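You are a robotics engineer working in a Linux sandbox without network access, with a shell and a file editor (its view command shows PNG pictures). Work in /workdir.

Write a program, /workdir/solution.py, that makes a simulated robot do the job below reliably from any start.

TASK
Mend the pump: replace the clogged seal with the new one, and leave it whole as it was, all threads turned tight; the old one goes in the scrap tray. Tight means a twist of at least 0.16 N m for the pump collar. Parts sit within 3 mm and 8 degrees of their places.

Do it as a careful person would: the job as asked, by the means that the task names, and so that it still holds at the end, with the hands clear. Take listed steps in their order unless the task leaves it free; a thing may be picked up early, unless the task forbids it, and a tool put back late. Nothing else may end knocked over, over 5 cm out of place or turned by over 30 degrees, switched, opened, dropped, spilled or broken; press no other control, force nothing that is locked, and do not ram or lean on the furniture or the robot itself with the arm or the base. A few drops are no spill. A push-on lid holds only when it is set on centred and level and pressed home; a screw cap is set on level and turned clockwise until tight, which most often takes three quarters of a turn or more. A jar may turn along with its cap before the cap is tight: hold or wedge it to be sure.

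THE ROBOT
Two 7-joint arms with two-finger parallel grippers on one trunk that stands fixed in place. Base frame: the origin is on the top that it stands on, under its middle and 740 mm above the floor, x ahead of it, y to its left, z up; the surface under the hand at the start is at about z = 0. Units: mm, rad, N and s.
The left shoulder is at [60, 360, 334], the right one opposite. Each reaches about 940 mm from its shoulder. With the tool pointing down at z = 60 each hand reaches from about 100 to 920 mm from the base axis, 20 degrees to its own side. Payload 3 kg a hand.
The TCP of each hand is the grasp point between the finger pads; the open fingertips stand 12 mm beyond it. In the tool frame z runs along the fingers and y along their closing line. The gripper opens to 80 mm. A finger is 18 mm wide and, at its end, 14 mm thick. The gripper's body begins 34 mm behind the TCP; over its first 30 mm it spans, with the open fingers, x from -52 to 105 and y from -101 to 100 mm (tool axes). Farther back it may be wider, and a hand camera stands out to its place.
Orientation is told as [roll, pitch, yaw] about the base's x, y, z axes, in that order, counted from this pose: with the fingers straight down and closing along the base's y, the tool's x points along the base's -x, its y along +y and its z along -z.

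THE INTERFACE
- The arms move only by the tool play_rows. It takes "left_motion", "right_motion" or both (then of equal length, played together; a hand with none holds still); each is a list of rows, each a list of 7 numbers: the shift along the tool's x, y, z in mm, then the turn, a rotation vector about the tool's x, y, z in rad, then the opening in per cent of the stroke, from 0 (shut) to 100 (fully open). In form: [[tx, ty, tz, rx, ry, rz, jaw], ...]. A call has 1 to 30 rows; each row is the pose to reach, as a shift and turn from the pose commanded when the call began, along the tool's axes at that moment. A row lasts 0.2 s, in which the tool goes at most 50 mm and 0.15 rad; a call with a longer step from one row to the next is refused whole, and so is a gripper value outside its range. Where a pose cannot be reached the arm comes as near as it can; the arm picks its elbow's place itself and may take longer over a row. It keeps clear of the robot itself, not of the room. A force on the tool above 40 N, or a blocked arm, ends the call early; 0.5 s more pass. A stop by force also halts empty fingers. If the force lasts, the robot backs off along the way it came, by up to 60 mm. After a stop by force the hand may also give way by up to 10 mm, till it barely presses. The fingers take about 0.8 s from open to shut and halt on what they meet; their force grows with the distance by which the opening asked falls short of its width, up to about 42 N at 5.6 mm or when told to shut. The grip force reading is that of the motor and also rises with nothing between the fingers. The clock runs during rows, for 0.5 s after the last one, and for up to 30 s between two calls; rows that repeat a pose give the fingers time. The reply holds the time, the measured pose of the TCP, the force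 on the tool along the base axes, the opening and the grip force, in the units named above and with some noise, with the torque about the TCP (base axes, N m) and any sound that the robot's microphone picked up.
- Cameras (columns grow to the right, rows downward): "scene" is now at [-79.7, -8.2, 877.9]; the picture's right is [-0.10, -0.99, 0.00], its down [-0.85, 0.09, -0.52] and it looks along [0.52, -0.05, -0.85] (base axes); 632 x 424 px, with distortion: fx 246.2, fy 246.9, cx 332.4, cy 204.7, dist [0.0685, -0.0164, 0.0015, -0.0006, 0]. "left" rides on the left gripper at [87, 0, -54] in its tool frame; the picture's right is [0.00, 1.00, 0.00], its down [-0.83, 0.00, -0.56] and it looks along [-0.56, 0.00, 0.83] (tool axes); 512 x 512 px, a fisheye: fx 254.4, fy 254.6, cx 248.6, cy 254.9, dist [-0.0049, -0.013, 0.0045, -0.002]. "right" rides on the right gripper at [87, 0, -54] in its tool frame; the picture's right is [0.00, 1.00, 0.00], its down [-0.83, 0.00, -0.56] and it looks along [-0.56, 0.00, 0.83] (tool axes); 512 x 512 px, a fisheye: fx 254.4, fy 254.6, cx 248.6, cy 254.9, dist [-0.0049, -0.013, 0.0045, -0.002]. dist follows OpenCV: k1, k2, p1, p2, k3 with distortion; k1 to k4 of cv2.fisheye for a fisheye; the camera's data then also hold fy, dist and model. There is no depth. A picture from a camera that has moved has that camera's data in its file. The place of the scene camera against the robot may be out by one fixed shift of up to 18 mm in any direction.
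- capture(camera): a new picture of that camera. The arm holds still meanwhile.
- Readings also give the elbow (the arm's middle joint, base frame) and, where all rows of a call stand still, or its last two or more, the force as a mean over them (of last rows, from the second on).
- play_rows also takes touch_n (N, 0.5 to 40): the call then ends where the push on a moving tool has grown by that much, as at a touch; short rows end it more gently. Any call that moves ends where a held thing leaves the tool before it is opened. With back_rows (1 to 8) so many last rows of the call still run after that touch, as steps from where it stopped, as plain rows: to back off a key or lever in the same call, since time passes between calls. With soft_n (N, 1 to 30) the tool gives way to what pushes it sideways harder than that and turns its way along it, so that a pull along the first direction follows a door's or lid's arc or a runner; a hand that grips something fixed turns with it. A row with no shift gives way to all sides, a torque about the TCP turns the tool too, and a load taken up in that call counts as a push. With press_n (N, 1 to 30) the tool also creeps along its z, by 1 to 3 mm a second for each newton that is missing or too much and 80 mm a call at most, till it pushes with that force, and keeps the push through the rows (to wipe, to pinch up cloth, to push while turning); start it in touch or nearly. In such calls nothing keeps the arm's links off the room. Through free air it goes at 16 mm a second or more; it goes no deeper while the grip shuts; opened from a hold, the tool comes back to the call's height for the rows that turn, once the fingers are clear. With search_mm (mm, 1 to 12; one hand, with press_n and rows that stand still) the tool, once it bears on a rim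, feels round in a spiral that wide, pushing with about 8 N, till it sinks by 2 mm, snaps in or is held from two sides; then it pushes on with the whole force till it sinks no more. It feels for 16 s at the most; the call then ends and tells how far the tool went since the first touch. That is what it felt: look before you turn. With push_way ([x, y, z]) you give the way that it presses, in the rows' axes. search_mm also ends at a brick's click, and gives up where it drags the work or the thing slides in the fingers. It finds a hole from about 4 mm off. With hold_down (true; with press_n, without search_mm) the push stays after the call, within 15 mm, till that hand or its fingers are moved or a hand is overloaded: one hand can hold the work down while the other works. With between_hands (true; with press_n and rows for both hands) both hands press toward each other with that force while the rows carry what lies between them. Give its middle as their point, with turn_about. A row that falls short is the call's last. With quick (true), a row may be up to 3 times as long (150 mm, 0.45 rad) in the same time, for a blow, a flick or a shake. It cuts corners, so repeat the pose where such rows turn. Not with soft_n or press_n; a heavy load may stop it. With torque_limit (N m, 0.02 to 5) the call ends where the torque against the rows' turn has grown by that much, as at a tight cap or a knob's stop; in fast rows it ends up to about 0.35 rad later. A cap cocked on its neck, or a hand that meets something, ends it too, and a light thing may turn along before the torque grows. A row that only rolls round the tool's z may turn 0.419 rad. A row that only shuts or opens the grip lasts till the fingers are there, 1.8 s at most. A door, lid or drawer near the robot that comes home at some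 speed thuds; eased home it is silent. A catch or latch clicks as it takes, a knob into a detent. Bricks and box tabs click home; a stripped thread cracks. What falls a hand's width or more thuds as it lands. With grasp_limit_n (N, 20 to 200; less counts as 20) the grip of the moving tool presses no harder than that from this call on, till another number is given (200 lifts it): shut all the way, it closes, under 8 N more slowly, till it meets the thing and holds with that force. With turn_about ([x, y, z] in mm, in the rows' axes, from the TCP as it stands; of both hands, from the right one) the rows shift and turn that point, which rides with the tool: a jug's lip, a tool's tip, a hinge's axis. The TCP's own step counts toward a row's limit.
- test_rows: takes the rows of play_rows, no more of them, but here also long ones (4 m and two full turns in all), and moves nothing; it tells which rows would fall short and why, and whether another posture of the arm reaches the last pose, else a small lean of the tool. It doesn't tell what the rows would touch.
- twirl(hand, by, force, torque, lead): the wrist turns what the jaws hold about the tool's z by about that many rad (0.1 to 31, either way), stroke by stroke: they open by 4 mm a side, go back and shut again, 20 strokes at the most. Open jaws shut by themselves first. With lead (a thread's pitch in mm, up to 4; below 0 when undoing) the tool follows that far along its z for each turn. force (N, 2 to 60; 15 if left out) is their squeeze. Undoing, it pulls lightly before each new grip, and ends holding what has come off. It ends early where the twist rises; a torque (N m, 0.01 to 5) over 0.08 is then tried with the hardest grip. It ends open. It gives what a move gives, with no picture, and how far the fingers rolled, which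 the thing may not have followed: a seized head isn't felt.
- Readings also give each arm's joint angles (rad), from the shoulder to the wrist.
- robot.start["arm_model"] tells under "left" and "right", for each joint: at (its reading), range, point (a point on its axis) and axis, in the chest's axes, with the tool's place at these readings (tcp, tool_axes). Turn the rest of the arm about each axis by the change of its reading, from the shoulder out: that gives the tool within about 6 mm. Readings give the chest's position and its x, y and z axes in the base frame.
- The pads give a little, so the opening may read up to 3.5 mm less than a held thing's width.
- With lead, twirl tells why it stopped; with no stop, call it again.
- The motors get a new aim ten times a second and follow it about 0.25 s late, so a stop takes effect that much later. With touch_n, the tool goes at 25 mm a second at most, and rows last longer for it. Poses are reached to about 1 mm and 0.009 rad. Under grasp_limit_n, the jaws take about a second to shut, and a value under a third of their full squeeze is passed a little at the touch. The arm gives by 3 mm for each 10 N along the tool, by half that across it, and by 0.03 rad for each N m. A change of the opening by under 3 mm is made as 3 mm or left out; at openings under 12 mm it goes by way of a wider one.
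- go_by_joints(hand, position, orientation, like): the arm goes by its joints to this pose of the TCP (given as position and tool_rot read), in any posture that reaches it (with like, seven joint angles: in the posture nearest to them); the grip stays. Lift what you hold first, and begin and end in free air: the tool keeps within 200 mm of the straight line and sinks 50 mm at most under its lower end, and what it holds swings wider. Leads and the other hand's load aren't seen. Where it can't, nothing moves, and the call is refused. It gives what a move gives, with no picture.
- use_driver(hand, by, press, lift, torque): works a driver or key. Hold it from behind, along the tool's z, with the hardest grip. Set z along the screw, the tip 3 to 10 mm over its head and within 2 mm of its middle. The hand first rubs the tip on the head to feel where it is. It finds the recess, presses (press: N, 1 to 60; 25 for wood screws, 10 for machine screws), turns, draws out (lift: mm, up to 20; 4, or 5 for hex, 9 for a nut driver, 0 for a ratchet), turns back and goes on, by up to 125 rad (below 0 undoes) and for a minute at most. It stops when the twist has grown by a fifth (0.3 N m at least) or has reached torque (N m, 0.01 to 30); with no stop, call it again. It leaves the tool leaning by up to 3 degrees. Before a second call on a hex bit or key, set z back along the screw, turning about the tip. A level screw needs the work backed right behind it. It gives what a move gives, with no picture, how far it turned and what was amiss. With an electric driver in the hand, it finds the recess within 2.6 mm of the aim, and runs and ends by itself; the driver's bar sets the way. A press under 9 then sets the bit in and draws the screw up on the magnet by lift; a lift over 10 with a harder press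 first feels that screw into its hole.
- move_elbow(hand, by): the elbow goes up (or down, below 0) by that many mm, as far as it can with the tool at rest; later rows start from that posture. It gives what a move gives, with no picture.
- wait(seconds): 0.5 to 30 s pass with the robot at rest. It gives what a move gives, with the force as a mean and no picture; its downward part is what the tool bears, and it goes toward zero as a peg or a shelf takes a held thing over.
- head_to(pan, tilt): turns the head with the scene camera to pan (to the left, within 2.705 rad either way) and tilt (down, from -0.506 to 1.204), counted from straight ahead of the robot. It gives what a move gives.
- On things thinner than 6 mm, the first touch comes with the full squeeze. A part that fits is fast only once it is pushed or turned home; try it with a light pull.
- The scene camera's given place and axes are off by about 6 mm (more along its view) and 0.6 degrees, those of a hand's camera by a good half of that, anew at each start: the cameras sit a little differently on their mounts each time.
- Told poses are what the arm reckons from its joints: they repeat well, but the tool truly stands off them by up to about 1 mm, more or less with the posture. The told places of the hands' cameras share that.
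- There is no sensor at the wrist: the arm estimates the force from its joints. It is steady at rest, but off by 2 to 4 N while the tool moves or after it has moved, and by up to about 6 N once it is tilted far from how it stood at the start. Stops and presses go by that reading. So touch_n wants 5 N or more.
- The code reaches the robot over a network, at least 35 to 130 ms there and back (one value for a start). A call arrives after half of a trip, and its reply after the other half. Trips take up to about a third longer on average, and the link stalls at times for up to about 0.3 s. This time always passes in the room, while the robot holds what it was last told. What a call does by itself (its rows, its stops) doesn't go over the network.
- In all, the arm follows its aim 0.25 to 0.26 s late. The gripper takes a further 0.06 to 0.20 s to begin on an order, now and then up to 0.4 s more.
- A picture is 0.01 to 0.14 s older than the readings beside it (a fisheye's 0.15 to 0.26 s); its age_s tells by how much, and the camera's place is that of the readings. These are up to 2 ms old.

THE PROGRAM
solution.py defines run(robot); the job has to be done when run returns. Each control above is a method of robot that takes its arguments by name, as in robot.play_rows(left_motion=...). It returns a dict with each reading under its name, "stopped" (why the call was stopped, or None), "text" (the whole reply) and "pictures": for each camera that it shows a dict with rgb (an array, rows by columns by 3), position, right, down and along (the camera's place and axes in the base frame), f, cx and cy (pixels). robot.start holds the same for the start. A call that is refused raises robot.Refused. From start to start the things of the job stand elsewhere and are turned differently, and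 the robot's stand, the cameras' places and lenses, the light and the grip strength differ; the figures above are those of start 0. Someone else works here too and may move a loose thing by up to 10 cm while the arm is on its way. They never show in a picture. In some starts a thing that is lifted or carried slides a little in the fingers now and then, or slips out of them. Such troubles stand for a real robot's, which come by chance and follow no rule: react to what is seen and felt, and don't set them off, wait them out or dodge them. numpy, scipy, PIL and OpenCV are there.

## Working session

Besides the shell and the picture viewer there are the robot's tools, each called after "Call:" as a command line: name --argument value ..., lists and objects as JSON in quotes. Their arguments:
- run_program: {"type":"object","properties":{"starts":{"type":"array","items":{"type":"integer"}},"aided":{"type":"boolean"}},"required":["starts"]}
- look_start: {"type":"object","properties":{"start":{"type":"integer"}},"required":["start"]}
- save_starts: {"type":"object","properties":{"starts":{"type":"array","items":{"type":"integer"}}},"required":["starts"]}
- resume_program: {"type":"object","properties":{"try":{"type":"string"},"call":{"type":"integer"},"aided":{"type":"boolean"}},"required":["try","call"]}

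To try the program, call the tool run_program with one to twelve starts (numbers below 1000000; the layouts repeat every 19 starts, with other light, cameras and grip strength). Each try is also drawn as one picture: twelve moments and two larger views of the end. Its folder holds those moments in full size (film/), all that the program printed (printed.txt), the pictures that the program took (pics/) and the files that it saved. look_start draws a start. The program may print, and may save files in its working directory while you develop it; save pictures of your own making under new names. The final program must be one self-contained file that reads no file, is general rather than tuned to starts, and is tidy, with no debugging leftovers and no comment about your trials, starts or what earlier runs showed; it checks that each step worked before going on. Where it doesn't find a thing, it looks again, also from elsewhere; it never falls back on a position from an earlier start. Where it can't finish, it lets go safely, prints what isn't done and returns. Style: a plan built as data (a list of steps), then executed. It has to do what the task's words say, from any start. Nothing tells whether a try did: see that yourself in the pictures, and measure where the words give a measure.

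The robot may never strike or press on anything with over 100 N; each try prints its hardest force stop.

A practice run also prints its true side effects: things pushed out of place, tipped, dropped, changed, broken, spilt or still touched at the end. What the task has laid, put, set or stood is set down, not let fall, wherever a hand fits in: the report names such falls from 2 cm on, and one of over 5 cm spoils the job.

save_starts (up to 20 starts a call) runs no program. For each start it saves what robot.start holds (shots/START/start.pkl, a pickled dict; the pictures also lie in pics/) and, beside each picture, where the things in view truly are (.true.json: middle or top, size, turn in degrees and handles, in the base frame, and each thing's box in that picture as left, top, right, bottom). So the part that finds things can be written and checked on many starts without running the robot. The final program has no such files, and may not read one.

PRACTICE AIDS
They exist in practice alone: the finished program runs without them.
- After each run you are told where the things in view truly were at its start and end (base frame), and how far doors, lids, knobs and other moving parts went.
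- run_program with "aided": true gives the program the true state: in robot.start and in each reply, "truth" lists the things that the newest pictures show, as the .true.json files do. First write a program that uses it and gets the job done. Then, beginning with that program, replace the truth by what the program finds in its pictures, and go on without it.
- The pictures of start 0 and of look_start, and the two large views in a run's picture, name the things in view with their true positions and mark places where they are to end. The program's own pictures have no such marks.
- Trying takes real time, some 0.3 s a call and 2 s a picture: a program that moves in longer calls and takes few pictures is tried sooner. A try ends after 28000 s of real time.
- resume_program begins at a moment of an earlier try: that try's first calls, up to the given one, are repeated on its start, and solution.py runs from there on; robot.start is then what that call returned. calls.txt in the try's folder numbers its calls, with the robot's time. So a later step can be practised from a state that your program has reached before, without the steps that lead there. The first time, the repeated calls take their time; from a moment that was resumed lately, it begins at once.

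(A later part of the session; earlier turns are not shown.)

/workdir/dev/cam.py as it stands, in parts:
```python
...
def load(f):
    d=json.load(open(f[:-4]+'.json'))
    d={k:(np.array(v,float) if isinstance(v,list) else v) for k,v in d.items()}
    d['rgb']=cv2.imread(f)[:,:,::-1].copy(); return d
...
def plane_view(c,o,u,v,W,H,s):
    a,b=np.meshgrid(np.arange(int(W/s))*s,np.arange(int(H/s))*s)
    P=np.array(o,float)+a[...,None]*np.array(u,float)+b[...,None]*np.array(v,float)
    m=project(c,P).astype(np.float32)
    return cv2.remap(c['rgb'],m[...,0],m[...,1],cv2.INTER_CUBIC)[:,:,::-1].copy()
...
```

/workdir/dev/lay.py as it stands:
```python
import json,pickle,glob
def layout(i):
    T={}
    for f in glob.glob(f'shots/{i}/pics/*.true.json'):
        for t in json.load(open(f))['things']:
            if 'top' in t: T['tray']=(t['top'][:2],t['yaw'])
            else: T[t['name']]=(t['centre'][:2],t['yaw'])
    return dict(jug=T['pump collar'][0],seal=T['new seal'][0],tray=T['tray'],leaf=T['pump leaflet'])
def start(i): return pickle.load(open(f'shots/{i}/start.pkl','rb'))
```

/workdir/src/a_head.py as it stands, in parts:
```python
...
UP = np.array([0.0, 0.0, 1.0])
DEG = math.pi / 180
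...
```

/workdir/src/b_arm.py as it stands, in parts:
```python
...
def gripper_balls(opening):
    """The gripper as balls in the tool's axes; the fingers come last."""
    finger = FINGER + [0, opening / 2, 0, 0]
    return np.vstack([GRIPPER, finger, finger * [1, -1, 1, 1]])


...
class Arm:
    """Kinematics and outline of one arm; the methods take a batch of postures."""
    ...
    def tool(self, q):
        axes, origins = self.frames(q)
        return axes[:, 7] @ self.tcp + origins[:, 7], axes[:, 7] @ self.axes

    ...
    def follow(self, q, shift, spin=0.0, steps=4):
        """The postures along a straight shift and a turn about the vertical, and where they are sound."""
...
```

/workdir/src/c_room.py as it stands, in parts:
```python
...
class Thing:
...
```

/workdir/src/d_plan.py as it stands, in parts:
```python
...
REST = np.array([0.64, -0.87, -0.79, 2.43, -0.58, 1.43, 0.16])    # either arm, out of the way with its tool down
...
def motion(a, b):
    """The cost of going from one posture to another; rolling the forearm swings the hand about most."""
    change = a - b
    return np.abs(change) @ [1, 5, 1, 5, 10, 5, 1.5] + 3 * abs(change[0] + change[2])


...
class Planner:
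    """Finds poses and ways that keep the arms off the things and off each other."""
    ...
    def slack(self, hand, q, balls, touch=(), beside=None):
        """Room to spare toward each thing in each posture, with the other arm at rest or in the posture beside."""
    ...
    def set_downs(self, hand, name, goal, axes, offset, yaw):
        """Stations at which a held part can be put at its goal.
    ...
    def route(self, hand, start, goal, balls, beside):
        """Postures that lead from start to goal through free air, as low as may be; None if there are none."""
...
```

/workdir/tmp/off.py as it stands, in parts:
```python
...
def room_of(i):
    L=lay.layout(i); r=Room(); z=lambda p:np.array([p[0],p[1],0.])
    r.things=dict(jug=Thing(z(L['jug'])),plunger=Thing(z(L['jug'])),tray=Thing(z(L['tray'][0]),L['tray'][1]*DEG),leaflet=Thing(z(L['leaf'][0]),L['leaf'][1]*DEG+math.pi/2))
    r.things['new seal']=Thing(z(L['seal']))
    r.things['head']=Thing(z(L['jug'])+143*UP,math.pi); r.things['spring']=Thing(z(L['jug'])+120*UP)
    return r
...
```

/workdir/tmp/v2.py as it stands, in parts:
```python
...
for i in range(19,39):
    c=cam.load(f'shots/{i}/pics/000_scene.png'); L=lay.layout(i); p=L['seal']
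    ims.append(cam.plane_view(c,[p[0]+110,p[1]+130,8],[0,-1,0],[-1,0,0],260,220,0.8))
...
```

View /workdir/tmp/m1.png

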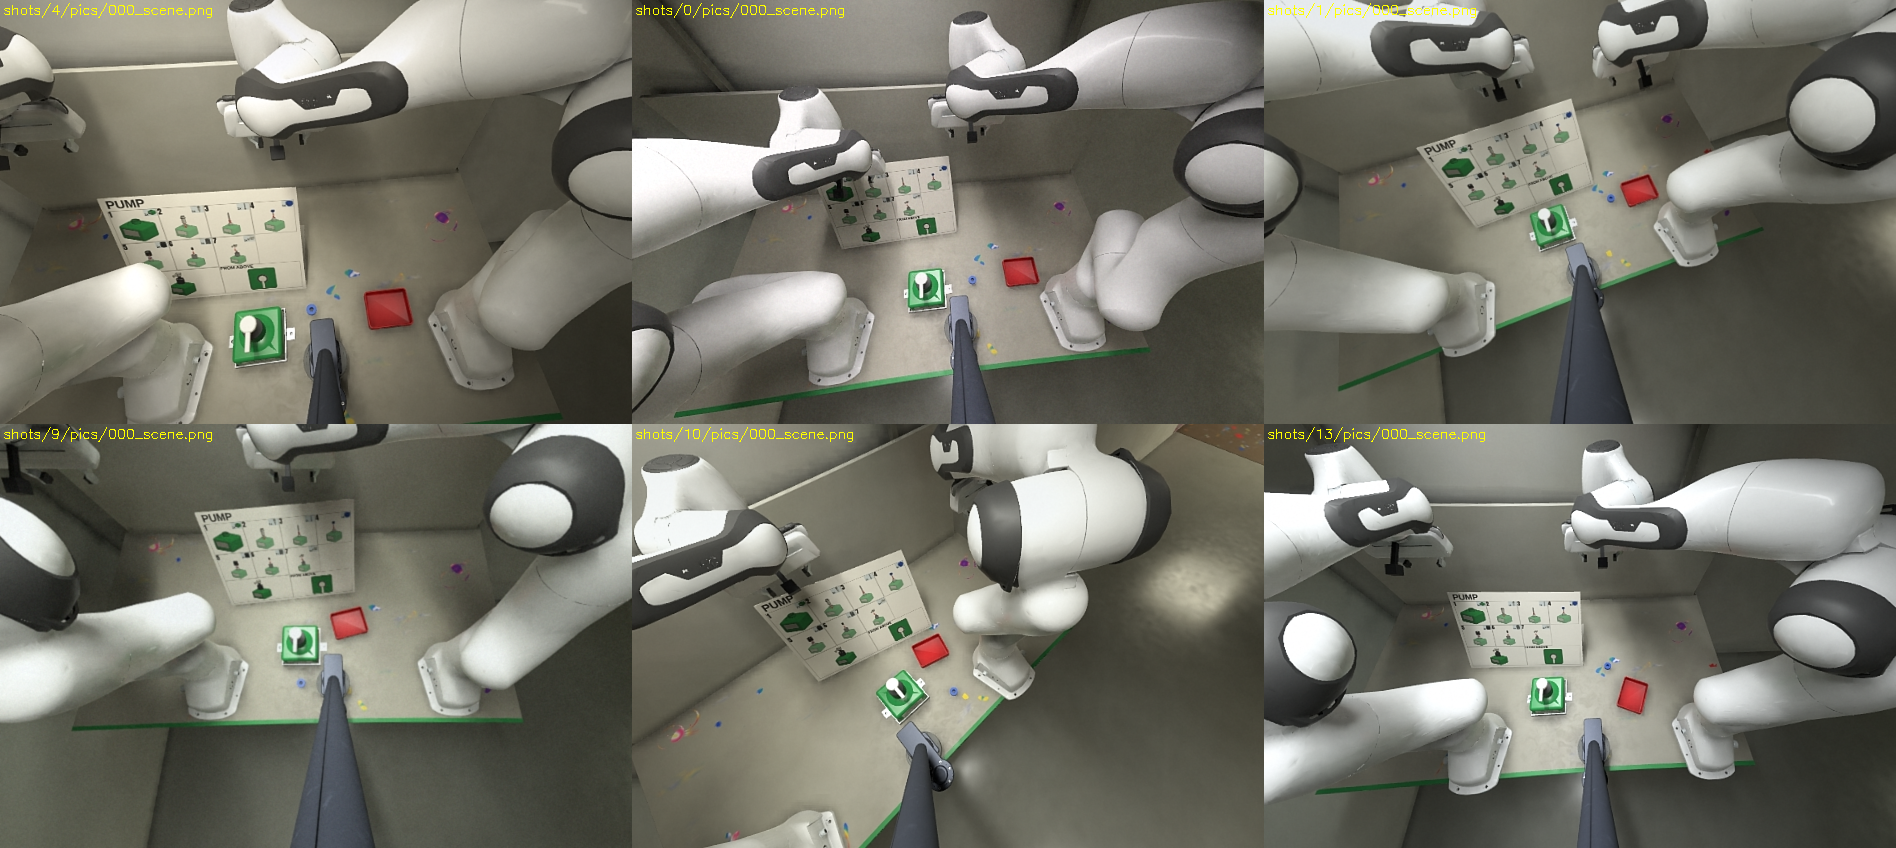

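View /workdir/runs/020_start4/film.png

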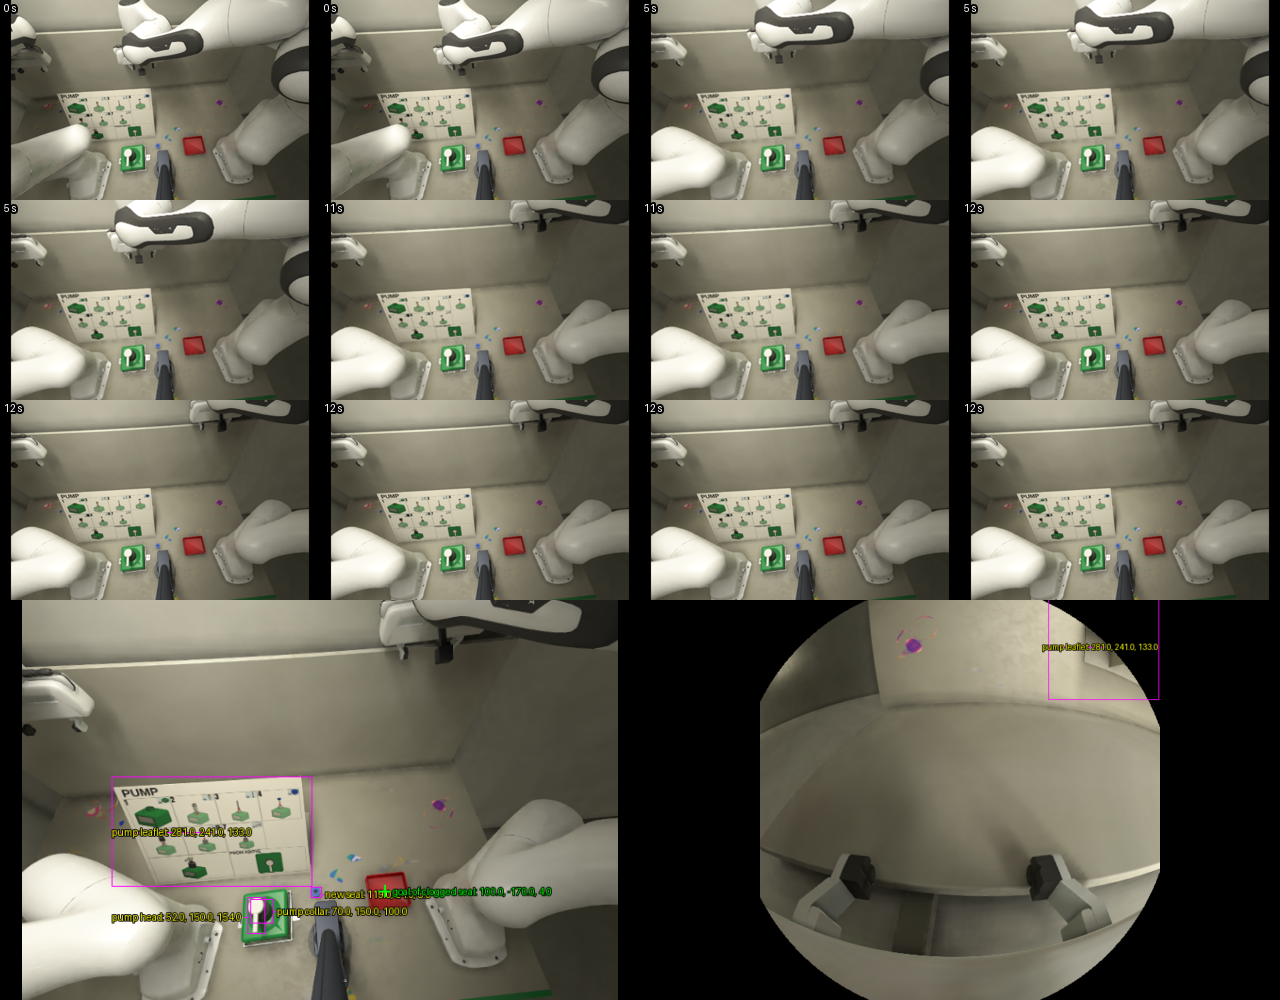

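```bash
cd /workdir; export OMP_NUM_THREADS=1; cat > tmp/w1.py <<'E'
import sys; sys.path.insert(0,'dev')
from cam import *; from lay import *
ims=[]
for i in (4,0,1,9,10,13,6,8):
    c=load(f'shots/{i}/pics/000_scene.png'); L=layout(i); jx,jy=L['jug']
    im=plane_view(c,(jx+700,jy+900,0),(0,-1,0),(-1,0,0),1800,1100,4)
    for dx in range(-300,700,100): cv2.line(im,(0,(700-dx)//4),(8,(700-dx)//4),(0,255,255),1); cv2.putText(im,str(dx),(10,(700-dx)//4+4),0,0.35,(0,255,255),1)
    for dy in range(-800,900,200): cv2.putText(im,'|'+str(dy),((900-dy)//4,10),0,0.3,(0,255,255),1)
    cv2.putText(im,str(i),(400,260),0,0.7,(0,0,255),2)
    ims.append(im)
cv2.imwrite('tmp/m1.png',cv2.resize(np.vstack([np.hstack(ims[k:k+2]) for k in (0,2,4,6)]),None,fx=1.5,fy=1.5))
for i in range(39):
    s=start(i); L=layout(i); print(i,L['jug'],s['left_position'],s['right_position'],L['leaf'])
E
python3 tmp/w1.py
```

```text
0 [120.0, 100.0] [399.7, 275.4, 271.4] [480.3, -68.3, 354.2] ([409.0, 199.0], -87.0)
1 [170.0, 50.0] [511.3, 48.6, 286.6] [436.4, -295.0, 279.4] ([367.0, 84.0], -87.0)
2 [170.0, 100.0] [486.2, 301.3, 375.3] [545.7, -144.2, 289.5] ([434.0, 31.0], -85.0)
3 [170.0, 150.0] [426.5, 345.2, 338.3] [484.6, 16.3, 306.5] ([359.0, 87.0], -93.0)
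4 [70.0, 150.0] [425.5, 519.5, 342.3] [407.6, 50.1, 332.1] ([281.0, 241.0], -92.0)
5 [170.0, 150.0] [420.6, 419.0, 367.3] [483.2, 43.4, 345.7] ([447.0, 143.0], -107.0)
6 [120.0, 200.0] [468.0, 510.7, 327.7] [451.8, -359.5, 327.4] ([324.0, 182.0], -94.0)
7 [120.0, 100.0] [468.8, 406.2, 353.1] [479.3, -74.4, 270.8] ([332.0, 55.0], -93.0)
8 [170.0, 50.0] [526.7, 189.7, 301.7] [436.2, -211.6, 351.0] ([480.0, -49.0], -89.0)
9 [120.0, 100.0] [412.7, 564.5, 376.1] [476.8, 89.9, 323.5] ([388.0, 140.0], -84.0)
10 [170.0, -50.0] [484.7, -24.9, 340.1] [371.4, -577.0, 326.8] ([451.0, -108.0], -104.0)
11 [120.0, 100.0] [487.1, 489.9, 329.3] [477.3, -88.6, 351.8] ([434.0, 90.0], -89.0)
12 [170.0, 50.0] [456.3, 164.9, 360.3] [491.8, -282.1, 313.3] ([384.0, 153.0], -101.0)
13 [170.0, 150.0] [480.8, 469.5, 359.5] [482.8, -40.7, 364.6] ([388.0, 237.0], -92.0)
14 [120.0, 100.0] [411.2, 258.2, 354.2] [465.3, -136.4, 266.2] ([399.0, 36.0], -97.0)
15 [170.0, 100.0] [509.4, 309.5, 281.8] [546.6, -117.6, 301.3] ([463.0, -10.0], -77.0)
16 [170.0, 150.0] [474.1, 475.6, 368.9] [484.4, 30.9, 267.7] ([456.0, 84.0], -90.0)
17 [120.0, 100.0] [447.8, 335.8, 312.3] [480.2, -69.9, 339.8] ([402.0, 53.0], -79.0)
18 [170.0, 150.0] [459.9, 489.4, 326.5] [484.9, 4.1, 288.1] ([460.0, 69.0], -94.0)
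19 [120.0, 100.0] [485.5, 276.9, 360.5] [464.7, -140.0, 288.2] ([409.0, 199.0], -87.0)
20 [170.0, 50.0] [541.0, 143.6, 290.1] [463.6, -276.9, 300.9] ([367.0, 84.0], -87.0)
21 [170.0, 100.0] [544.6, 384.7, 267.2] [507.0, -95.2, 331.5] ([434.0, 31.0], -85.0)
22 [170.0, 150.0] [484.7, 493.9, 351.5] [485.2, 6.2, 300.2] ([359.0, 87.0], -93.0)
23 [70.0, 150.0] [384.6, 407.7, 291.1] [407.8, 48.3, 291.8] ([281.0, 241.0], -92.0)
24 [170.0, 150.0] [436.1, 494.5, 376.1] [541.2, -28.9, 356.6] ([447.0, 143.0], -107.0)
25 [120.0, 200.0] [352.3, 536.9, 291.8] [452.1, -359.5, 291.8] ([324.0, 182.0], -94.0)
26 [120.0, 100.0] [398.3, 409.4, 374.4] [484.0, -37.3, 357.9] ([332.0, 55.0], -93.0)
27 [170.0, 50.0] [544.0, 132.2, 326.5] [480.7, -328.9, 325.4] ([480.0, -49.0], -89.0)
28 [120.0, 100.0] [481.1, 498.6, 356.1] [480.3, 67.6, 272.7] ([388.0, 140.0], -84.0)
29 [170.0, -50.0] [517.8, -62.1, 376.5] [412.7, -533.6, 284.3] ([451.0, -108.0], -104.0)
30 [120.0, 100.0] [394.3, 282.2, 293.6] [481.0, -63.1, 314.2] ([434.0, 90.0], -89.0)
31 [170.0, 50.0] [469.8, 121.3, 365.4] [484.3, -280.9, 297.1] ([384.0, 153.0], -101.0)
32 [170.0, 150.0] [365.0, 390.0, 287.2] [553.0, -91.0, 267.0] ([388.0, 237.0], -92.0)
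33 [120.0, 100.0] [502.8, 294.9, 374.0] [472.7, -109.5, 266.7] ([399.0, 36.0], -97.0)
34 [170.0, 100.0] [505.5, 352.9, 311.3] [538.3, -154.0, 293.6] ([463.0, -10.0], -77.0)
35 [170.0, 150.0] [413.8, 487.1, 375.7] [522.6, -5.5, 319.0] ([456.0, 84.0], -90.0)
36 [120.0, 100.0] [475.2, 295.6, 325.8] [475.9, -95.3, 356.1] ([402.0, 53.0], -79.0)
37 [170.0, 150.0] [455.9, 408.0, 298.0] [524.6, 11.9, 329.1] ([460.0, 68.0], -94.0)
38 [120.0, 100.0] [455.9, 299.1, 281.0] [480.4, -67.6, 335.2] ([409.0, 199.0], -87.0)
```

View /workdir/tmp/m1.png

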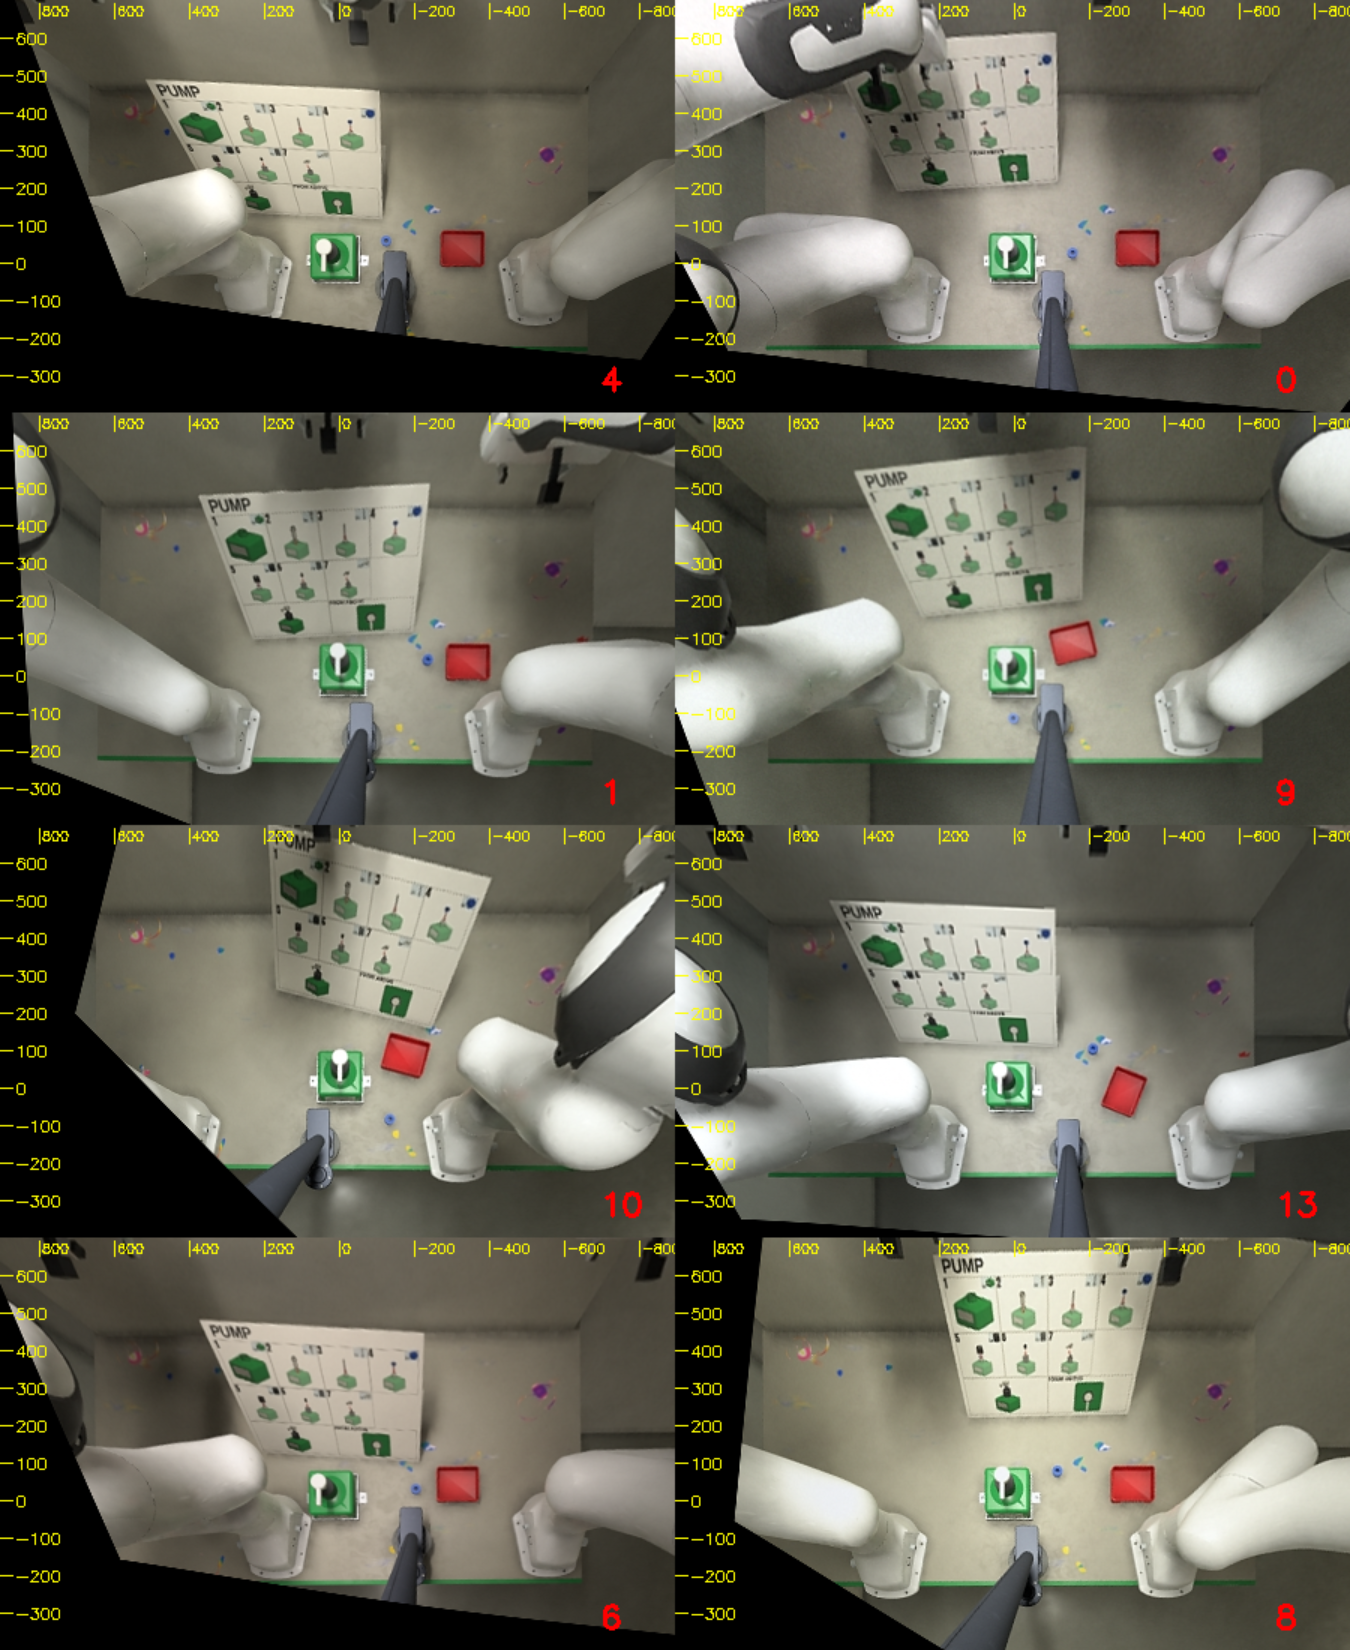

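```bash
cd /workdir; for s in 5 6 7; do echo == $s; tail -22 runs/020_start$s/printed.txt | cut -c1-330; tail -12 runs/020_start$s/calls.txt; done; cat tmp/off.py tmp/t4.py
```

```text
== 5
    left pump head [279.0, 268.0, 11.0] -19.0 0 [0.0, 22.0]
    left clogged seal [170.0, 149.0, 182.0] -90.0 0 [174.0, 190.0]
    left scrap tray [138.0, -142.0, 13.0] -21.0 0 [0.0, 25.0]
    left green paint jug [170.0, 149.0, 46.0] -90.0 0 [0.0, 92.0]
    right pump barrel [170.0, 149.0, 64.0] -90.0 0 [20.0, 107.0]
    right pump plunger [170.0, 149.0, 105.0] -90.0 0 [58.0, 152.0]
    right new seal [179.0, -12.0, 8.0] 19.0 0 [0.0, 16.0]
    right pump spring [345.0, -134.0, 11.0] -99.0 0 [0.0, 22.0]
    right pump collar [242.0, 32.0, 20.0] -113.0 0 [0.0, 40.0]
    right pump head [279.0, 268.0, 11.0] -19.0 0 [0.0, 22.0]
    right clogged seal [170.0, 149.0, 182.0] -90.0 0 [174.0, 190.0]
    right scrap tray [138.0, -142.0, 13.0] -21.0 0 [0.0, 25.0]
    right green paint jug [170.0, 149.0, 46.0] -90.0 0 [0.0, 92.0]
    scene pump barrel [170.0, 149.0, 64.0] -90.0 0 [20.0, 107.0]
    scene pump plunger [170.0, 149.0, 105.0] -90.0 0 [58.0, 152.0]
    scene new seal [179.0, -12.0, 8.0] 19.0 0 [0.0, 16.0]
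    scene pump spring [345.0, -134.0, 11.0] -99.0 0 [0.0, 22.0]
    scene pump collar [242.0, 32.0, 20.0] -113.0 0 [0.0, 40.0]
    scene pump head [279.0, 268.0, 11.0] -19.0 0 [0.0, 22.0]
    scene clogged seal [170.0, 149.0, 182.0] -90.0 0 [174.0, 190.0]
    scene scrap tray [138.0, -142.0, 13.0] -21.0 0 [0.0, 25.0]
    scene green paint jug [170.0, 149.0, 46.0] -90.0 0 [0.0, 92.0]
132 243.5 s go_by_joints
133 248.3 s play_rows
134 250.0 s play_rows
135 253.2 s play_rows
136 254.3 s wait
137 254.4 s capture
138 256.2 s wait
139 256.3 s capture
140 257.4 s wait
141 257.6 s capture
142 258.7 s wait
143 258.8 s capture
== 6
pull the head off t=31.6
   glance t=42  leaflet 0.07/0.08/4 tray 0.83/0.84/1 new seal 0.85/0.88/2
   glance t=63  leaflet 0.09/0.12/7 tray 0.95/0.95/1 new seal 0.99/0.99/0
pull the head off: the left arm cannot go to [-13. 205. 664.]: it found no way there; nothing moved
    left new seal [140.0, -11.0, 8.0] 129.0 0 [0.0, 16.0]
    left pump spring [120.0, 200.0, 131.0] -90.0 0 [120.0, 142.0]
    left pump collar [120.0, 200.0, 100.0] -90.0 0 [80.0, 120.0]
    left pump head [102.0, 200.0, 182.0] -90.0 0 [171.0, 194.0]
    left scrap tray [150.0, -120.0, 13.0] -90.0 0 [0.0, 25.0]
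    left green paint jug [120.0, 200.0, 46.0] -90.0 0 [0.0, 92.0]
    right new seal [140.0, -11.0, 8.0] 129.0 0 [0.0, 16.0]
    right pump spring [120.0, 200.0, 131.0] -90.0 0 [120.0, 142.0]
    right pump collar [120.0, 200.0, 100.0] -90.0 0 [80.0, 120.0]
    right pump head [102.0, 200.0, 182.0] -90.0 0 [171.0, 194.0]
    right scrap tray [150.0, -120.0, 13.0] -90.0 0 [0.0, 25.0]
    right green paint jug [120.0, 200.0, 46.0] -90.0 0 [0.0, 92.0]
    scene new seal [140.0, -11.0, 8.0] 129.0 0 [0.0, 16.0]
    scene pump spring [120.0, 200.0, 131.0] -90.0 0 [120.0, 142.0]
    scene pump collar [120.0, 200.0, 100.0] -90.0 0 [80.0, 120.0]
    scene pump head [102.0, 200.0, 182.0] -90.0 0 [171.0, 194.0]
    scene scrap tray [150.0, -120.0, 13.0] -90.0 0 [0.0, 25.0]
    scene green paint jug [120.0, 200.0, 46.0] -90.0 0 [0.0, 92.0]
41 62.9 s capture
42 65.2 s play_rows
43 68.5 s go_by_joints
44 69.9 s go_by_joints
45 71.2 s go_by_joints
46 72.6 s go_by_joints
47 73.7 s wait
48 73.8 s capture
49 74.9 s wait
50 75.0 s capture
51 76.1 s wait
52 76.1 s capture
== 7
   glance t=315  leaflet 0.56/0.56/2 tray 0.93/0.93/0 new seal 0.90/0.90/0
   glance t=340  leaflet 0.20/0.21/3 tray 0.22/0.23/2 new seal 0.00/0.00/145
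  put old seal tray right [  83. -126.   24.] [70.  0.  0.]
put the clogged seal in the scrap tray: there is no free way for the right arm
    left pump barrel [121.0, 99.0, 64.0] -90.0 0 [20.0, 107.0]
    left pump plunger [121.0, 99.0, 105.0] -89.0 0 [58.0, 152.0]
    left new seal [179.0, -22.0, 8.0] 64.0 0 [0.0, 16.0]
    left clogged seal [122.0, 98.0, 182.0] -89.0 0 [173.0, 190.0]
    left scrap tray [85.0, -124.0, 13.0] 78.0 0 [0.0, 25.0]
    left green paint jug [121.0, 99.0, 46.0] -90.0 0 [0.0, 92.0]
    right pump barrel [121.0, 99.0, 64.0] -90.0 0 [20.0, 107.0]
    right pump plunger [121.0, 99.0, 105.0] -89.0 0 [58.0, 152.0]
    right new seal [179.0, -22.0, 8.0] 64.0 0 [0.0, 16.0]
    right clogged seal [122.0, 98.0, 182.0] -89.0 0 [173.0, 190.0]
    right scrap tray [85.0, -124.0, 13.0] 78.0 0 [0.0, 25.0]
    right green paint jug [121.0, 99.0, 46.0] -90.0 0 [0.0, 92.0]
    scene pump barrel [121.0, 99.0, 64.0] -90.0 0 [20.0, 107.0]
    scene pump plunger [121.0, 99.0, 105.0] -89.0 0 [58.0, 152.0]
    scene new seal [179.0, -22.0, 8.0] 64.0 0 [0.0, 16.0]
    scene clogged seal [122.0, 98.0, 182.0] -89.0 0 [173.0, 190.0]
    scene scrap tray [85.0, -124.0, 13.0] 78.0 0 [0.0, 25.0]
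    scene green paint jug [121.0, 99.0, 46.0] -90.0 0 [0.0, 92.0]
183 328.9 s go_by_joints
184 333.7 s play_rows
185 335.6 s play_rows
186 339.1 s play_rows
187 340.2 s wait
188 340.4 s capture
189 348.0 s wait
190 348.1 s capture
191 349.3 s wait
192 349.4 s capture
193 350.6 s wait
194 350.8 s capture
import sys,pickle,time
sys.path[:0]=['dev','tmp']
import lay
def room_of(i):
    L=lay.layout(i); r=Room(); z=lambda p:np.array([p[0],p[1],0.])
    r.things=dict(jug=Thing(z(L['jug'])),plunger=Thing(z(L['jug'])),tray=Thing(z(L['tray'][0]),L['tray'][1]*DEG),leaflet=Thing(z(L['leaf'][0]),L['leaf'][1]*DEG+math.pi/2))
    r.things['new seal']=Thing(z(L['seal']))
    r.things['head']=Thing(z(L['jug'])+143*UP,math.pi); r.things['spring']=Thing(z(L['jug'])+120*UP)
    return r
np.set_printoptions(suppress=True,precision=2,linewidth=170)
exec(''.join(open(f).read() for f in ('src/a_head.py','src/b_arm.py','src/c_room.py','src/d_plan.py','tmp/off.py')))
def ang(R):
    return np.round(Rotation.from_matrix(R*[1,-1,-1]).as_euler('yxz')[[2,0,1]]/DEG)
for i in map(int,sys.argv[1:]):
    s=lay.start(i); room=room_of(i); P=Planner(s,room); J=room.things['jug'].place; t0=time.time()
    P.rest={h:REST for h in HANDS}; Q=dict(P.rest)
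    def show(tag,st,balls=gripper_balls(50),beside=None):
        if st is None: print('  ',tag,'NONE !!!!!'); return
        r=P.route(st.hand,Q[st.hand],st.path[-1],balls,beside); Q[st.hand]=st.path[-1]
        print('  %-14s %-5s'%(tag,st.hand),st.point.round(),ang(st.axes),'c%.0f'%st.cost,st.path[0],'sw',st.sweep,'route',len(r) if r else 'NONE !!!!','%.0fs'%(time.time()-t0))
    print('layout',i,J)
    pr=P.pulls()
    if not pr: print('no pull'); continue
    a,b=pr; show('pull',a); show('hold',b,gripper_balls(0),a.path[2]); Q[b.hand]=P.rest[b.hand]
    def put(name,goal,g):
        th=room.things[name]
        e=P.set_downs(g.hand,name,goal,g.axes,g.point-th.place,th.yaw)
        room.things.pop(name)
        if not e: print('   no set down !!!!',name); return
        e=min(e,key=lambda st:st.cost+motion(st.path[-1],Q[g.hand]))
        show(' > '+goal,e); T=e.axes@g.axes.T
        if goal!='pump' or name in('head','spring'): room.things[name]=Thing(e.point-T@(g.point-th.place),th.yaw+math.atan2(T[1,0],T[0,0]))
    def move(name,goal):
        g=P.transfer(name,goal,Q)
        if g is None and goal!='table':
            print('   via table'); move(name,'table'); g=P.transfer(name,goal,Q)
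        if g is None: print('   NO TRANSFER !!!!',name); return
        Q[other(g.hand)]=P.rest[other(g.hand)]
        show(name,g); put(name,goal,g)
    put('head','table',a); move('spring','table')
    st=min(filter(None,map(P.strokes,HANDS)),key=lambda s:s.cost); show('strokes',st)
    room.things['collar']=Thing(J+80*UP); put('collar','table',st)
    room.things['old seal']=Thing(J+101*UP); move('old seal','tray'); move('new seal','pump'); move('collar','pump'); move('spring','pump'); move('head','pump')
```

```bash
cd /workdir; cat runs/020_start1/printed.txt | cut -c1-220 | grep -v glance | head -150
```

```text
look over the table t=0.0
find the pump t=18.8
pull the head off t=28.3
  holder touches at 88.8 84.12412851566205
  pull 191.5 -0.4 [-2.9, 0.3, 22.1] [207.6   8.7  88.4]
  pull 192.7 -6.4 [-2.7, 0.3, 22.1] [207.6   8.7  88.4]
  pull 192.8 -13.7 [-2.8, 0.3, 22.2] [207.6   8.7  88.4]
  pull 193.1 -20.5 [-2.2, 0.4, 22.4] [207.9   8.7  88.4]
  pull 197.9 -12.1 [-2.7, 0.5, 22.0] [207.7   8.7  88.4]
   | play_rows heard: pop
  pull 204.0 -0.9 [-2.7, 0.5, 22.0] [207.7   8.7  88.4]
set the head aside t=98.8
  put head table left [ 120. -135.   18.] [65.  0.  0.]
   in hand head [ 0.  -0.1  0. ]
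  set down at 0.0
set the spring aside t=111.3
  pick spring right [170.  50. 136.] [-107.    0.    0.]
  put spring table right [120. 210.  17.] [-45.   0.   0.]
   in hand spring [-0.4 -0.1 -0.3]
  set down at -0.3
unscrew the collar t=154.9
  turned 4.0041832578489345 [170.   49.6 123.3] [ 0.962  0.061  0.339  2.653 -0.054  0.431 -3.266] [-0.3, -5.3, 1.7]
  turned 8.006365866483533 [169.9  49.7 125.3] [ 0.808  0.059  0.489  2.651 -0.065  0.438 -3.255] [0.6, -4.7, 0.5]
  turned 12.011563956915424 [170.2  49.9 127.5] [ 0.709  0.058  0.586  2.648 -0.077  0.45  -3.243] [0.6, -2.3, 1.1]
  turned 16.01274833278154 [170.   49.8 129.4] [ 0.644  0.051  0.653  2.649 -0.068  0.452 -3.245] [0.4, -2.3, 0.0]
  turned 20.01493187242361 [170.   50.3 131. ] [ 0.599  0.049  0.698  2.648 -0.066  0.459 -3.245] [-0.1, -3.4, -2.1]
  pull test 6.900000000000006 -0.7 None
set the collar aside t=231.2
  put collar table right [ 405. -255.   41.] [-85.   0.   0.]
   in hand collar [ 0.1  0.1 -0.1]
  set down at 0.4
put the clogged seal in the scrap tray t=247.6
  pick old seal left [170.  50. 121.] [103. -15.   0.]
  put old seal tray left [ 200. -274.   24.] [160. -15.  -0.]
   in hand old seal [-0.9 -0.2 -0.2]
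  set down at 0.0
fit the new seal t=288.7
  pick new seal left [ 210. -171.   20.] [ 80. -15.   0.]
   MOVED tray Thing(place=array([ 200., -270.,    0.]), yaw=-1.5707963267948966) Thing(place=array([ 211.82582983, -288.64142092,    0.        ]), yaw=np.float64(-0.11159062697907936))
  put new seal pump left [170.  51. 121.] [ 90. -15.   0.]
   in hand new seal [ 0.6  0.6 -0.1]
  new seal rests at 101.0
set the collar on t=323.7
  pick collar right [ 405. -255.   41.] [-140.    0.    0.]
   MOVED tray Thing(place=array([ 211.82582983, -288.64142092,    0.        ]), yaw=np.float64(-0.11159062697907936)) Thing(place=array([ 200.2406212 , -274.30601946,    0.        ]), yaw=np.float64(1.5463964335176088))
set the collar on: the tray is away from where it was
set the collar on t=325.3
  pick collar right [ 405. -255.   41.] [-135.    0.    0.]
  put collar pump right [170.  51. 121.] [-64.  -0.   0.]
   in hand collar [-0.2  0.2 -0.2]
  collar rests at 89.2
turn the collar tight t=366.2
  turned 4.001185741845708 [168.9  49.5 127. ] [0.14, -0.04, 0.05] [-3.7, -8.6, 6.9] True
  turned 8.004380494843716 [168.8  49.6 124.6] [0.13, 0.13, 0.16] [-3.5, -8.7, 6.9] True
  turned 12.011565184107576 [168.9  49.4 122.5] [0.12, 0.23, 0.1] [-2.5, -8.2, 4.4] True
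  turned 16.011750221840856 [168.7  49.2 120.5] [0.16, 0.04, 0.04] [-3.8, -8.9, 5.0] True
   | play_rows stopped in row 21 (right hand): the torque grew by the amount asked; the commanded pose is now the measured one
  turned 18.751937521083835 [170.3  49.  118.7] [0.3, -0.03, -0.13] [0.2, -2.7, 1.3] False
   more -0.17199814615436795 True [0.09, 0.02, 0.45]
   more -0.1839962767439415 True [0.23, 0.13, 0.89]
   more -0.20899999999999955 True [0.23, 0.19, 0.54]
put the spring back t=457.0
  pick spring right [120. 210.  16.] [-45.   0.   0.]
  put spring pump right [170.  51. 136.] [-51.   0.   0.]
   in hand spring [0.  0.3 0.3]
  spring rests at 120.4
press the head on t=483.3
  pick head left [ 120. -136.   18.] [ 80. -15.   0.]
  put head pump left [170.  50. 161.] [157. -15.  -0.]
   in hand head [-0.3 -0.4 -0.8]
  head rests at 148.1
   | play_rows heard: snap
  pressed with 18.1 heard: snap -0.900121608080525
take the hands clear t=532.5
done
```

```bash
cd /workdir; grep -n "old seal\|cannot" runs/020_start5/printed.txt; python3 - <<'E'
import json
L=json.load(open('/workdir/runs/020_start5/looks.json'))
print(L[-1]['now'])
E
cp solution.py tmp/solution_aided_020.py
cat src/a_head.py src/b_arm.py > solution.py; cat >> solution.py <<'E'
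def run(robot):
    s=robot.start
    import pickle
    print({k:v for k,v in s.items() if k.startswith('right')})
    now=dict(s)
    model=s.get('arm_model'); print(model is not None)
    arm=Arm(model['right'],np.array(s['chest position']))
    def go(q):
        p,R=arm.tool(np.array([q])); ang=Rotation.from_matrix(R[0]*[-1,1,-1]).as_euler('xyz')
        try:
            r=robot.go_by_joints(hand='right',position=p[0].tolist(),orientation=ang.tolist(),like=list(map(float,q)))
            print('ok  ',np.round(q,2),p[0].round(),r['right_joint angles'],r['stopped']); now.update(r); return True
        except robot.Refused as e:
            print('REF ',np.round(q,2),p[0].round(),e); return False
    q0=np.array(s['right_joint angles'])
    path,_=arm.follow(q0[None],np.array([0,0,60.]),steps=3)
    for q in path[0]: go(q)
    q1=path[0,-1]
    for j,d in ((5,-0.1),(5,-0.2),(5,-0.3),(5,0.2),(6,-0.2),(6,0.4),(4,0.3),(4,-0.3)):
        q=q1.copy(); q[j]+=d
        if go(q): go(q1)
E
```

```text
39:  pick old seal right [170. 149. 121.] [ 84. -30.   0.]
42:  put old seal tray right [ 136. -146.   24.] [-105.  -30.    0.]
43:put the clogged seal in the scrap tray: the right arm cannot go to [209.   4. 202.]: it found no way there; nothing moved
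{'time_s': 258.7, 'left_position': [411.1, 500.6, 391.0], 'left_tool_rot': [0.0, -0.007, 0.007], 'left_wrist_force': [-1.8, 1.9, -0.9], 'left_wrist_torque': [-0.12, -0.19, 0.11], 'left_gripper_width': 0.0, 'left_grip_force': 15.3, 'left_joint angles': [0.581, -0.831, -0.756, 2.438, -0.539, 1.398, 0.12], 'left_elbow': [-69.9, 513.0, 591.2], 'right_position': [170.4, 149.1, 193.8], 'right_tool_rot': [0.0, 0.52, -1.679], 'right_wrist_force': [1.0, -1.2, 0.1], 'right_wrist_torque': [0.35, -0.06, -0.12], 'right_gripper_width': 25.0, 'right_grip_force': 17.5, 'right_joint angles': [0.494, 0.112, 0.785, 2.623, -0.304, -0.075, -3.04], 'right_elbow': [114.0, -264.0, 642.1], 'left_mean force': [-1.83, 1.82, -0.85], 'right_mean force': [0.94, -1.16, 0.08], 'left_still pressing with': 22}
```

Call:
resume_program --try "020_start5" --call 135 --aided true

```text
start 5: the program ran to its end; ended at 277 s after 20 calls; force stops 0; side effects: mend seal old is still touched; picture: runs/021_start5/film.png
truly, at the start (base frame, mm): pump plunger middle [170.0, 150.0, 105.0], turned -90.0 degrees; new seal middle [179.0, -12.0, 8.0], turned 19.0 degrees; pump spring middle [170.0, 150.0, 131.0], turned -90.0 degrees; pump collar middle [170.0, 150.0, 100.0], turned -90.0 degrees; pump head middle [152.0, 150.0, 154.0], turned -90.0 degrees; scrap tray top [138.0, -142.0, 4.0], turned -21.0 degrees; pump leaflet middle [447.0, 143.0, 133.0], turned -107.0 degrees
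truly, at the end (base frame, mm): pump barrel middle [170.0, 149.0, 64.0], turned -90.0 degrees; pump plunger middle [170.0, 149.0, 105.0], turned -90.0 degrees; new seal middle [179.0, -12.0, 8.0], turned 19.0 degrees; pump spring middle [345.0, -134.0, 11.0], turned -99.0 degrees; pump collar middle [242.0, 32.0, 20.0], turned -113.0 degrees; pump head middle [279.0, 268.0, 11.0], turned -19.0 degrees; clogged seal middle [171.0, 149.0, 242.0], turned -89.0 degrees; scrap tray top [138.0, -142.0, 4.0], turned -21.0 degrees; green paint jug middle [170.0, 149.0, 46.0], turned -90.0 degrees; pump leaflet middle [447.0, 143.0, 133.0], turned -107.0 degrees; scrap tray middle [138.0, -142.0, 13.0], turned -21.0 degrees
l's z of": [6.109, -1.396]}
True
ok   [ 0.49  0.11  0.79  2.62 -0.3  -0.08 -3.04] [171. 149. 194.] [0.494, 0.112, 0.785, 2.623, -0.304, -0.075, -3.04] None
ok   [-0.06  0.09  1.36  2.63 -0.2  -0.02 -3.12] [171. 149. 214.] [-0.049, 0.091, 1.349, 2.625, -0.213, -0.017, -3.114] None
ok   [-0.59  0.11  1.89  2.62 -0.25  0.04 -3.08] [171. 149. 234.] [-0.543, 0.126, 1.824, 2.615, -0.349, 0.051, -3.009] None
ok   [-0.8   0.17  2.08  2.6  -0.37  0.11 -2.99] [171. 149. 254.] [-0.716, 0.19, 1.984, 2.595, -0.482, 0.127, -2.911] None
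ok   [-0.8   0.17  2.08  2.6  -0.37  0.01 -2.99] [169. 162. 273.] [-0.731, 0.183, 1.993, 2.594, -0.513, 0.023, -2.883] None
ok   [-0.8   0.17  2.08  2.6  -0.37  0.11 -2.99] [171. 149. 254.] [-0.703, 0.192, 1.967, 2.594, -0.499, 0.126, -2.899] None
ok   [-0.8   0.17  2.08  2.6  -0.37 -0.09 -2.99] [168. 173. 292.] [-0.756, 0.176, 2.019, 2.594, -0.475, -0.077, -2.909] None
ok   [-0.8   0.17  2.08  2.6  -0.37  0.11 -2.99] [171. 149. 254.] [-0.73, 0.187, 2.0, 2.595, -0.471, 0.131, -2.915] None
ok   [-0.8   0.17  2.08  2.6  -0.37 -0.19 -2.99] [166. 182. 313.] [-0.822, 0.152, 2.07, 2.588, -0.548, -0.19, -2.833] None
ok   [-0.8   0.17  2.08  2.6  -0.37  0.11 -2.99] [171. 149. 254.] [-0.733, 0.185, 2.004, 2.597, -0.48, 0.126, -2.908] None
ok   [-0.8   0.17  2.08  2.6  -0.37  0.31 -2.99] [174. 119. 221.] [-0.705, 0.199, 1.979, 2.597, -0.461, 0.333, -2.923] None
ok   [-0.8   0.17  2.08  2.6  -0.37  0.11 -2.99] [171. 149. 254.] [-0.735, 0.185, 2.004, 2.597, -0.475, 0.124, -2.913] None
ok   [-0.8   0.17  2.08  2.6  -0.37  0.11 -3.19] [171. 149. 254.] [-0.733, 0.187, 2.004, 2.595, -0.464, 0.129, -3.119] None
ok   [-0.8   0.17  2.08  2.6  -0.37  0.11 -2.99] [171. 149. 254.] [-0.757, 0.176, 2.033, 2.601, -0.422, 0.12, -2.96] None
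ok   [-0.8   0.17  2.08  2.6  -0.37  0.11 -2.59] [171. 149. 254.] [-0.766, 0.173, 2.046, 2.601, -0.398, 0.119, -2.578] None
ok   [-0.8   0.17  2.08  2.6  -0.37  0.11 -2.99] [171. 149. 254.] [-0.735, 0.185, 2.007, 2.597, -0.456, 0.127, -2.923] None
ok   [-0.8   0.17  2.08  2.6  -0.07  0.11 -2.99] [190. 147. 254.] [-0.735, 0.187, 2.0, 2.601, -0.188, 0.119, -2.906] None
ok   [-0.8   0.17  2.08  2.6  -0.37  0.11 -2.99] [171. 149. 254.] [-0.74, 0.183, 2.014, 2.599, -0.435, 0.12, -2.948] None
ok   [-0.8   0.17  2.08  2.6  -0.67  0.11 -2.99] [152. 147. 251.] [-0.763, 0.176, 2.04, 2.602, -0.714, 0.117, -2.962] None
ok   [-0.8   0.17  2.08  2.6  -0.37  0.11 -2.99] [171. 149. 254.] [-0.726, 0.185, 1.995, 2.597, -0.463, 0.12, -2.929] None
```

```bash
cd /workdir; export OMP_NUM_THREADS=1; cat > tmp/r5.py <<'E'
exec(''.join(open(f).read() for f in ('src/a_head.py','src/b_arm.py','src/c_room.py','src/d_plan.py','tmp/off.py')))
s=lay.start(5); room=room_of(5); P=Planner(s,room); T=room.things
T['head']=Thing(np.array([285,285,0.]),-109*DEG); T['spring']=Thing(np.array([345,-134,0.])); T['collar']=Thing(np.array([242,32,0.]))
q0=np.array([0.494, 0.112, 0.785, 2.623, -0.304, -0.075, -3.04]); arm=P.arms['right']
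p,R=arm.tool(q0[None]); R=R[0]
st=P.set_downs('right','old seal','tray',R,20*UP,0.0)
st.sort(key=lambda e:e.cost+motion(e.path[-1],q0))
for e in st[:3]: print(e.cost,e.path[-1],Rotation.from_matrix(e.axes*[1,-1,-1]).as_euler('yxz')[[2,0,1]]/DEG)
e=st[0]; balls=gripper_balls(26)
r=P.route('right',q0,e.path[-1],balls,REST); print(np.array(r))
print(list(T)+['table','wall','robot','other','column','own'])
for a,b in zip([q0]+r,r):
    Q=np.linspace(a,b,9); print(np.c_[arm.tool(Q)[0],P.slack('right',Q,balls)].round())
E
python3 tmp/r5.py
```

```text
7.852103884289782 [ 0.9   0.03  0.35  2.89 -0.1   0.75 -0.03] [-101.21  -29.82   -0.06]
9.385480866244205 [ 0.67  0.03  0.6   2.89 -0.17  0.75 -0.04] [-96.21 -29.82  -0.06]
9.808810957852398 [ 0.51  0.03  0.75  2.89 -0.18  0.75 -0.04] [-96.21 -29.82  -0.06]
[[ 0.9   0.03  0.35  2.89 -0.1   0.75 -0.03]]
['jug', 'plunger', 'tray', 'leaflet', 'new seal', 'head', 'spring', 'collar', 'table', 'wall', 'robot', 'other', 'column', 'own']
[[ 171.  149.  194.  100.   33.  246.  152.  207.  192.  303.  172.  180.  279.   58.  100.  210.  139.]
 [ 171.  119.  165.   70.   16.  215.  131.  168.  189.  248.  127.  148.  284.   57.  109.  202.  134.]
 [ 171.   86.  139.   52.   24.  164.  119.  124.  196.  214.   92.  122.  286.   56.  128.  195.  129.]
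 [ 169.   51.  118.   42.   15.  125.  111.   89.  197.  196.   73.  102.  270.   56.  152.  185.  124.]
 [ 166.   14.  100.   53.   24.  101.   84.   68.  184.  186.   63.   86.  270.   51.  186.  175.  119.]
 [ 162.  -25.   86.   47.   54.   65.   76.   52.  195.  154.   59.   70.  286.   41.  211.  165.  114.]
 [ 155.  -64.   76.   78.  105.   40.   78.   48.  228.  159.   49.   59.  298.   34.  218.  154.  110.]
 [ 147. -103.   71.  128.  148.   25.   57.   78.  281.  123.   71.   54.  294.   33.  227.  133.  105.]
 [ 138. -142.   69.  155.  162.   26.   66.   85.  319.  117.  117.   55.  300.   27.  238.   90.  100.]]
```

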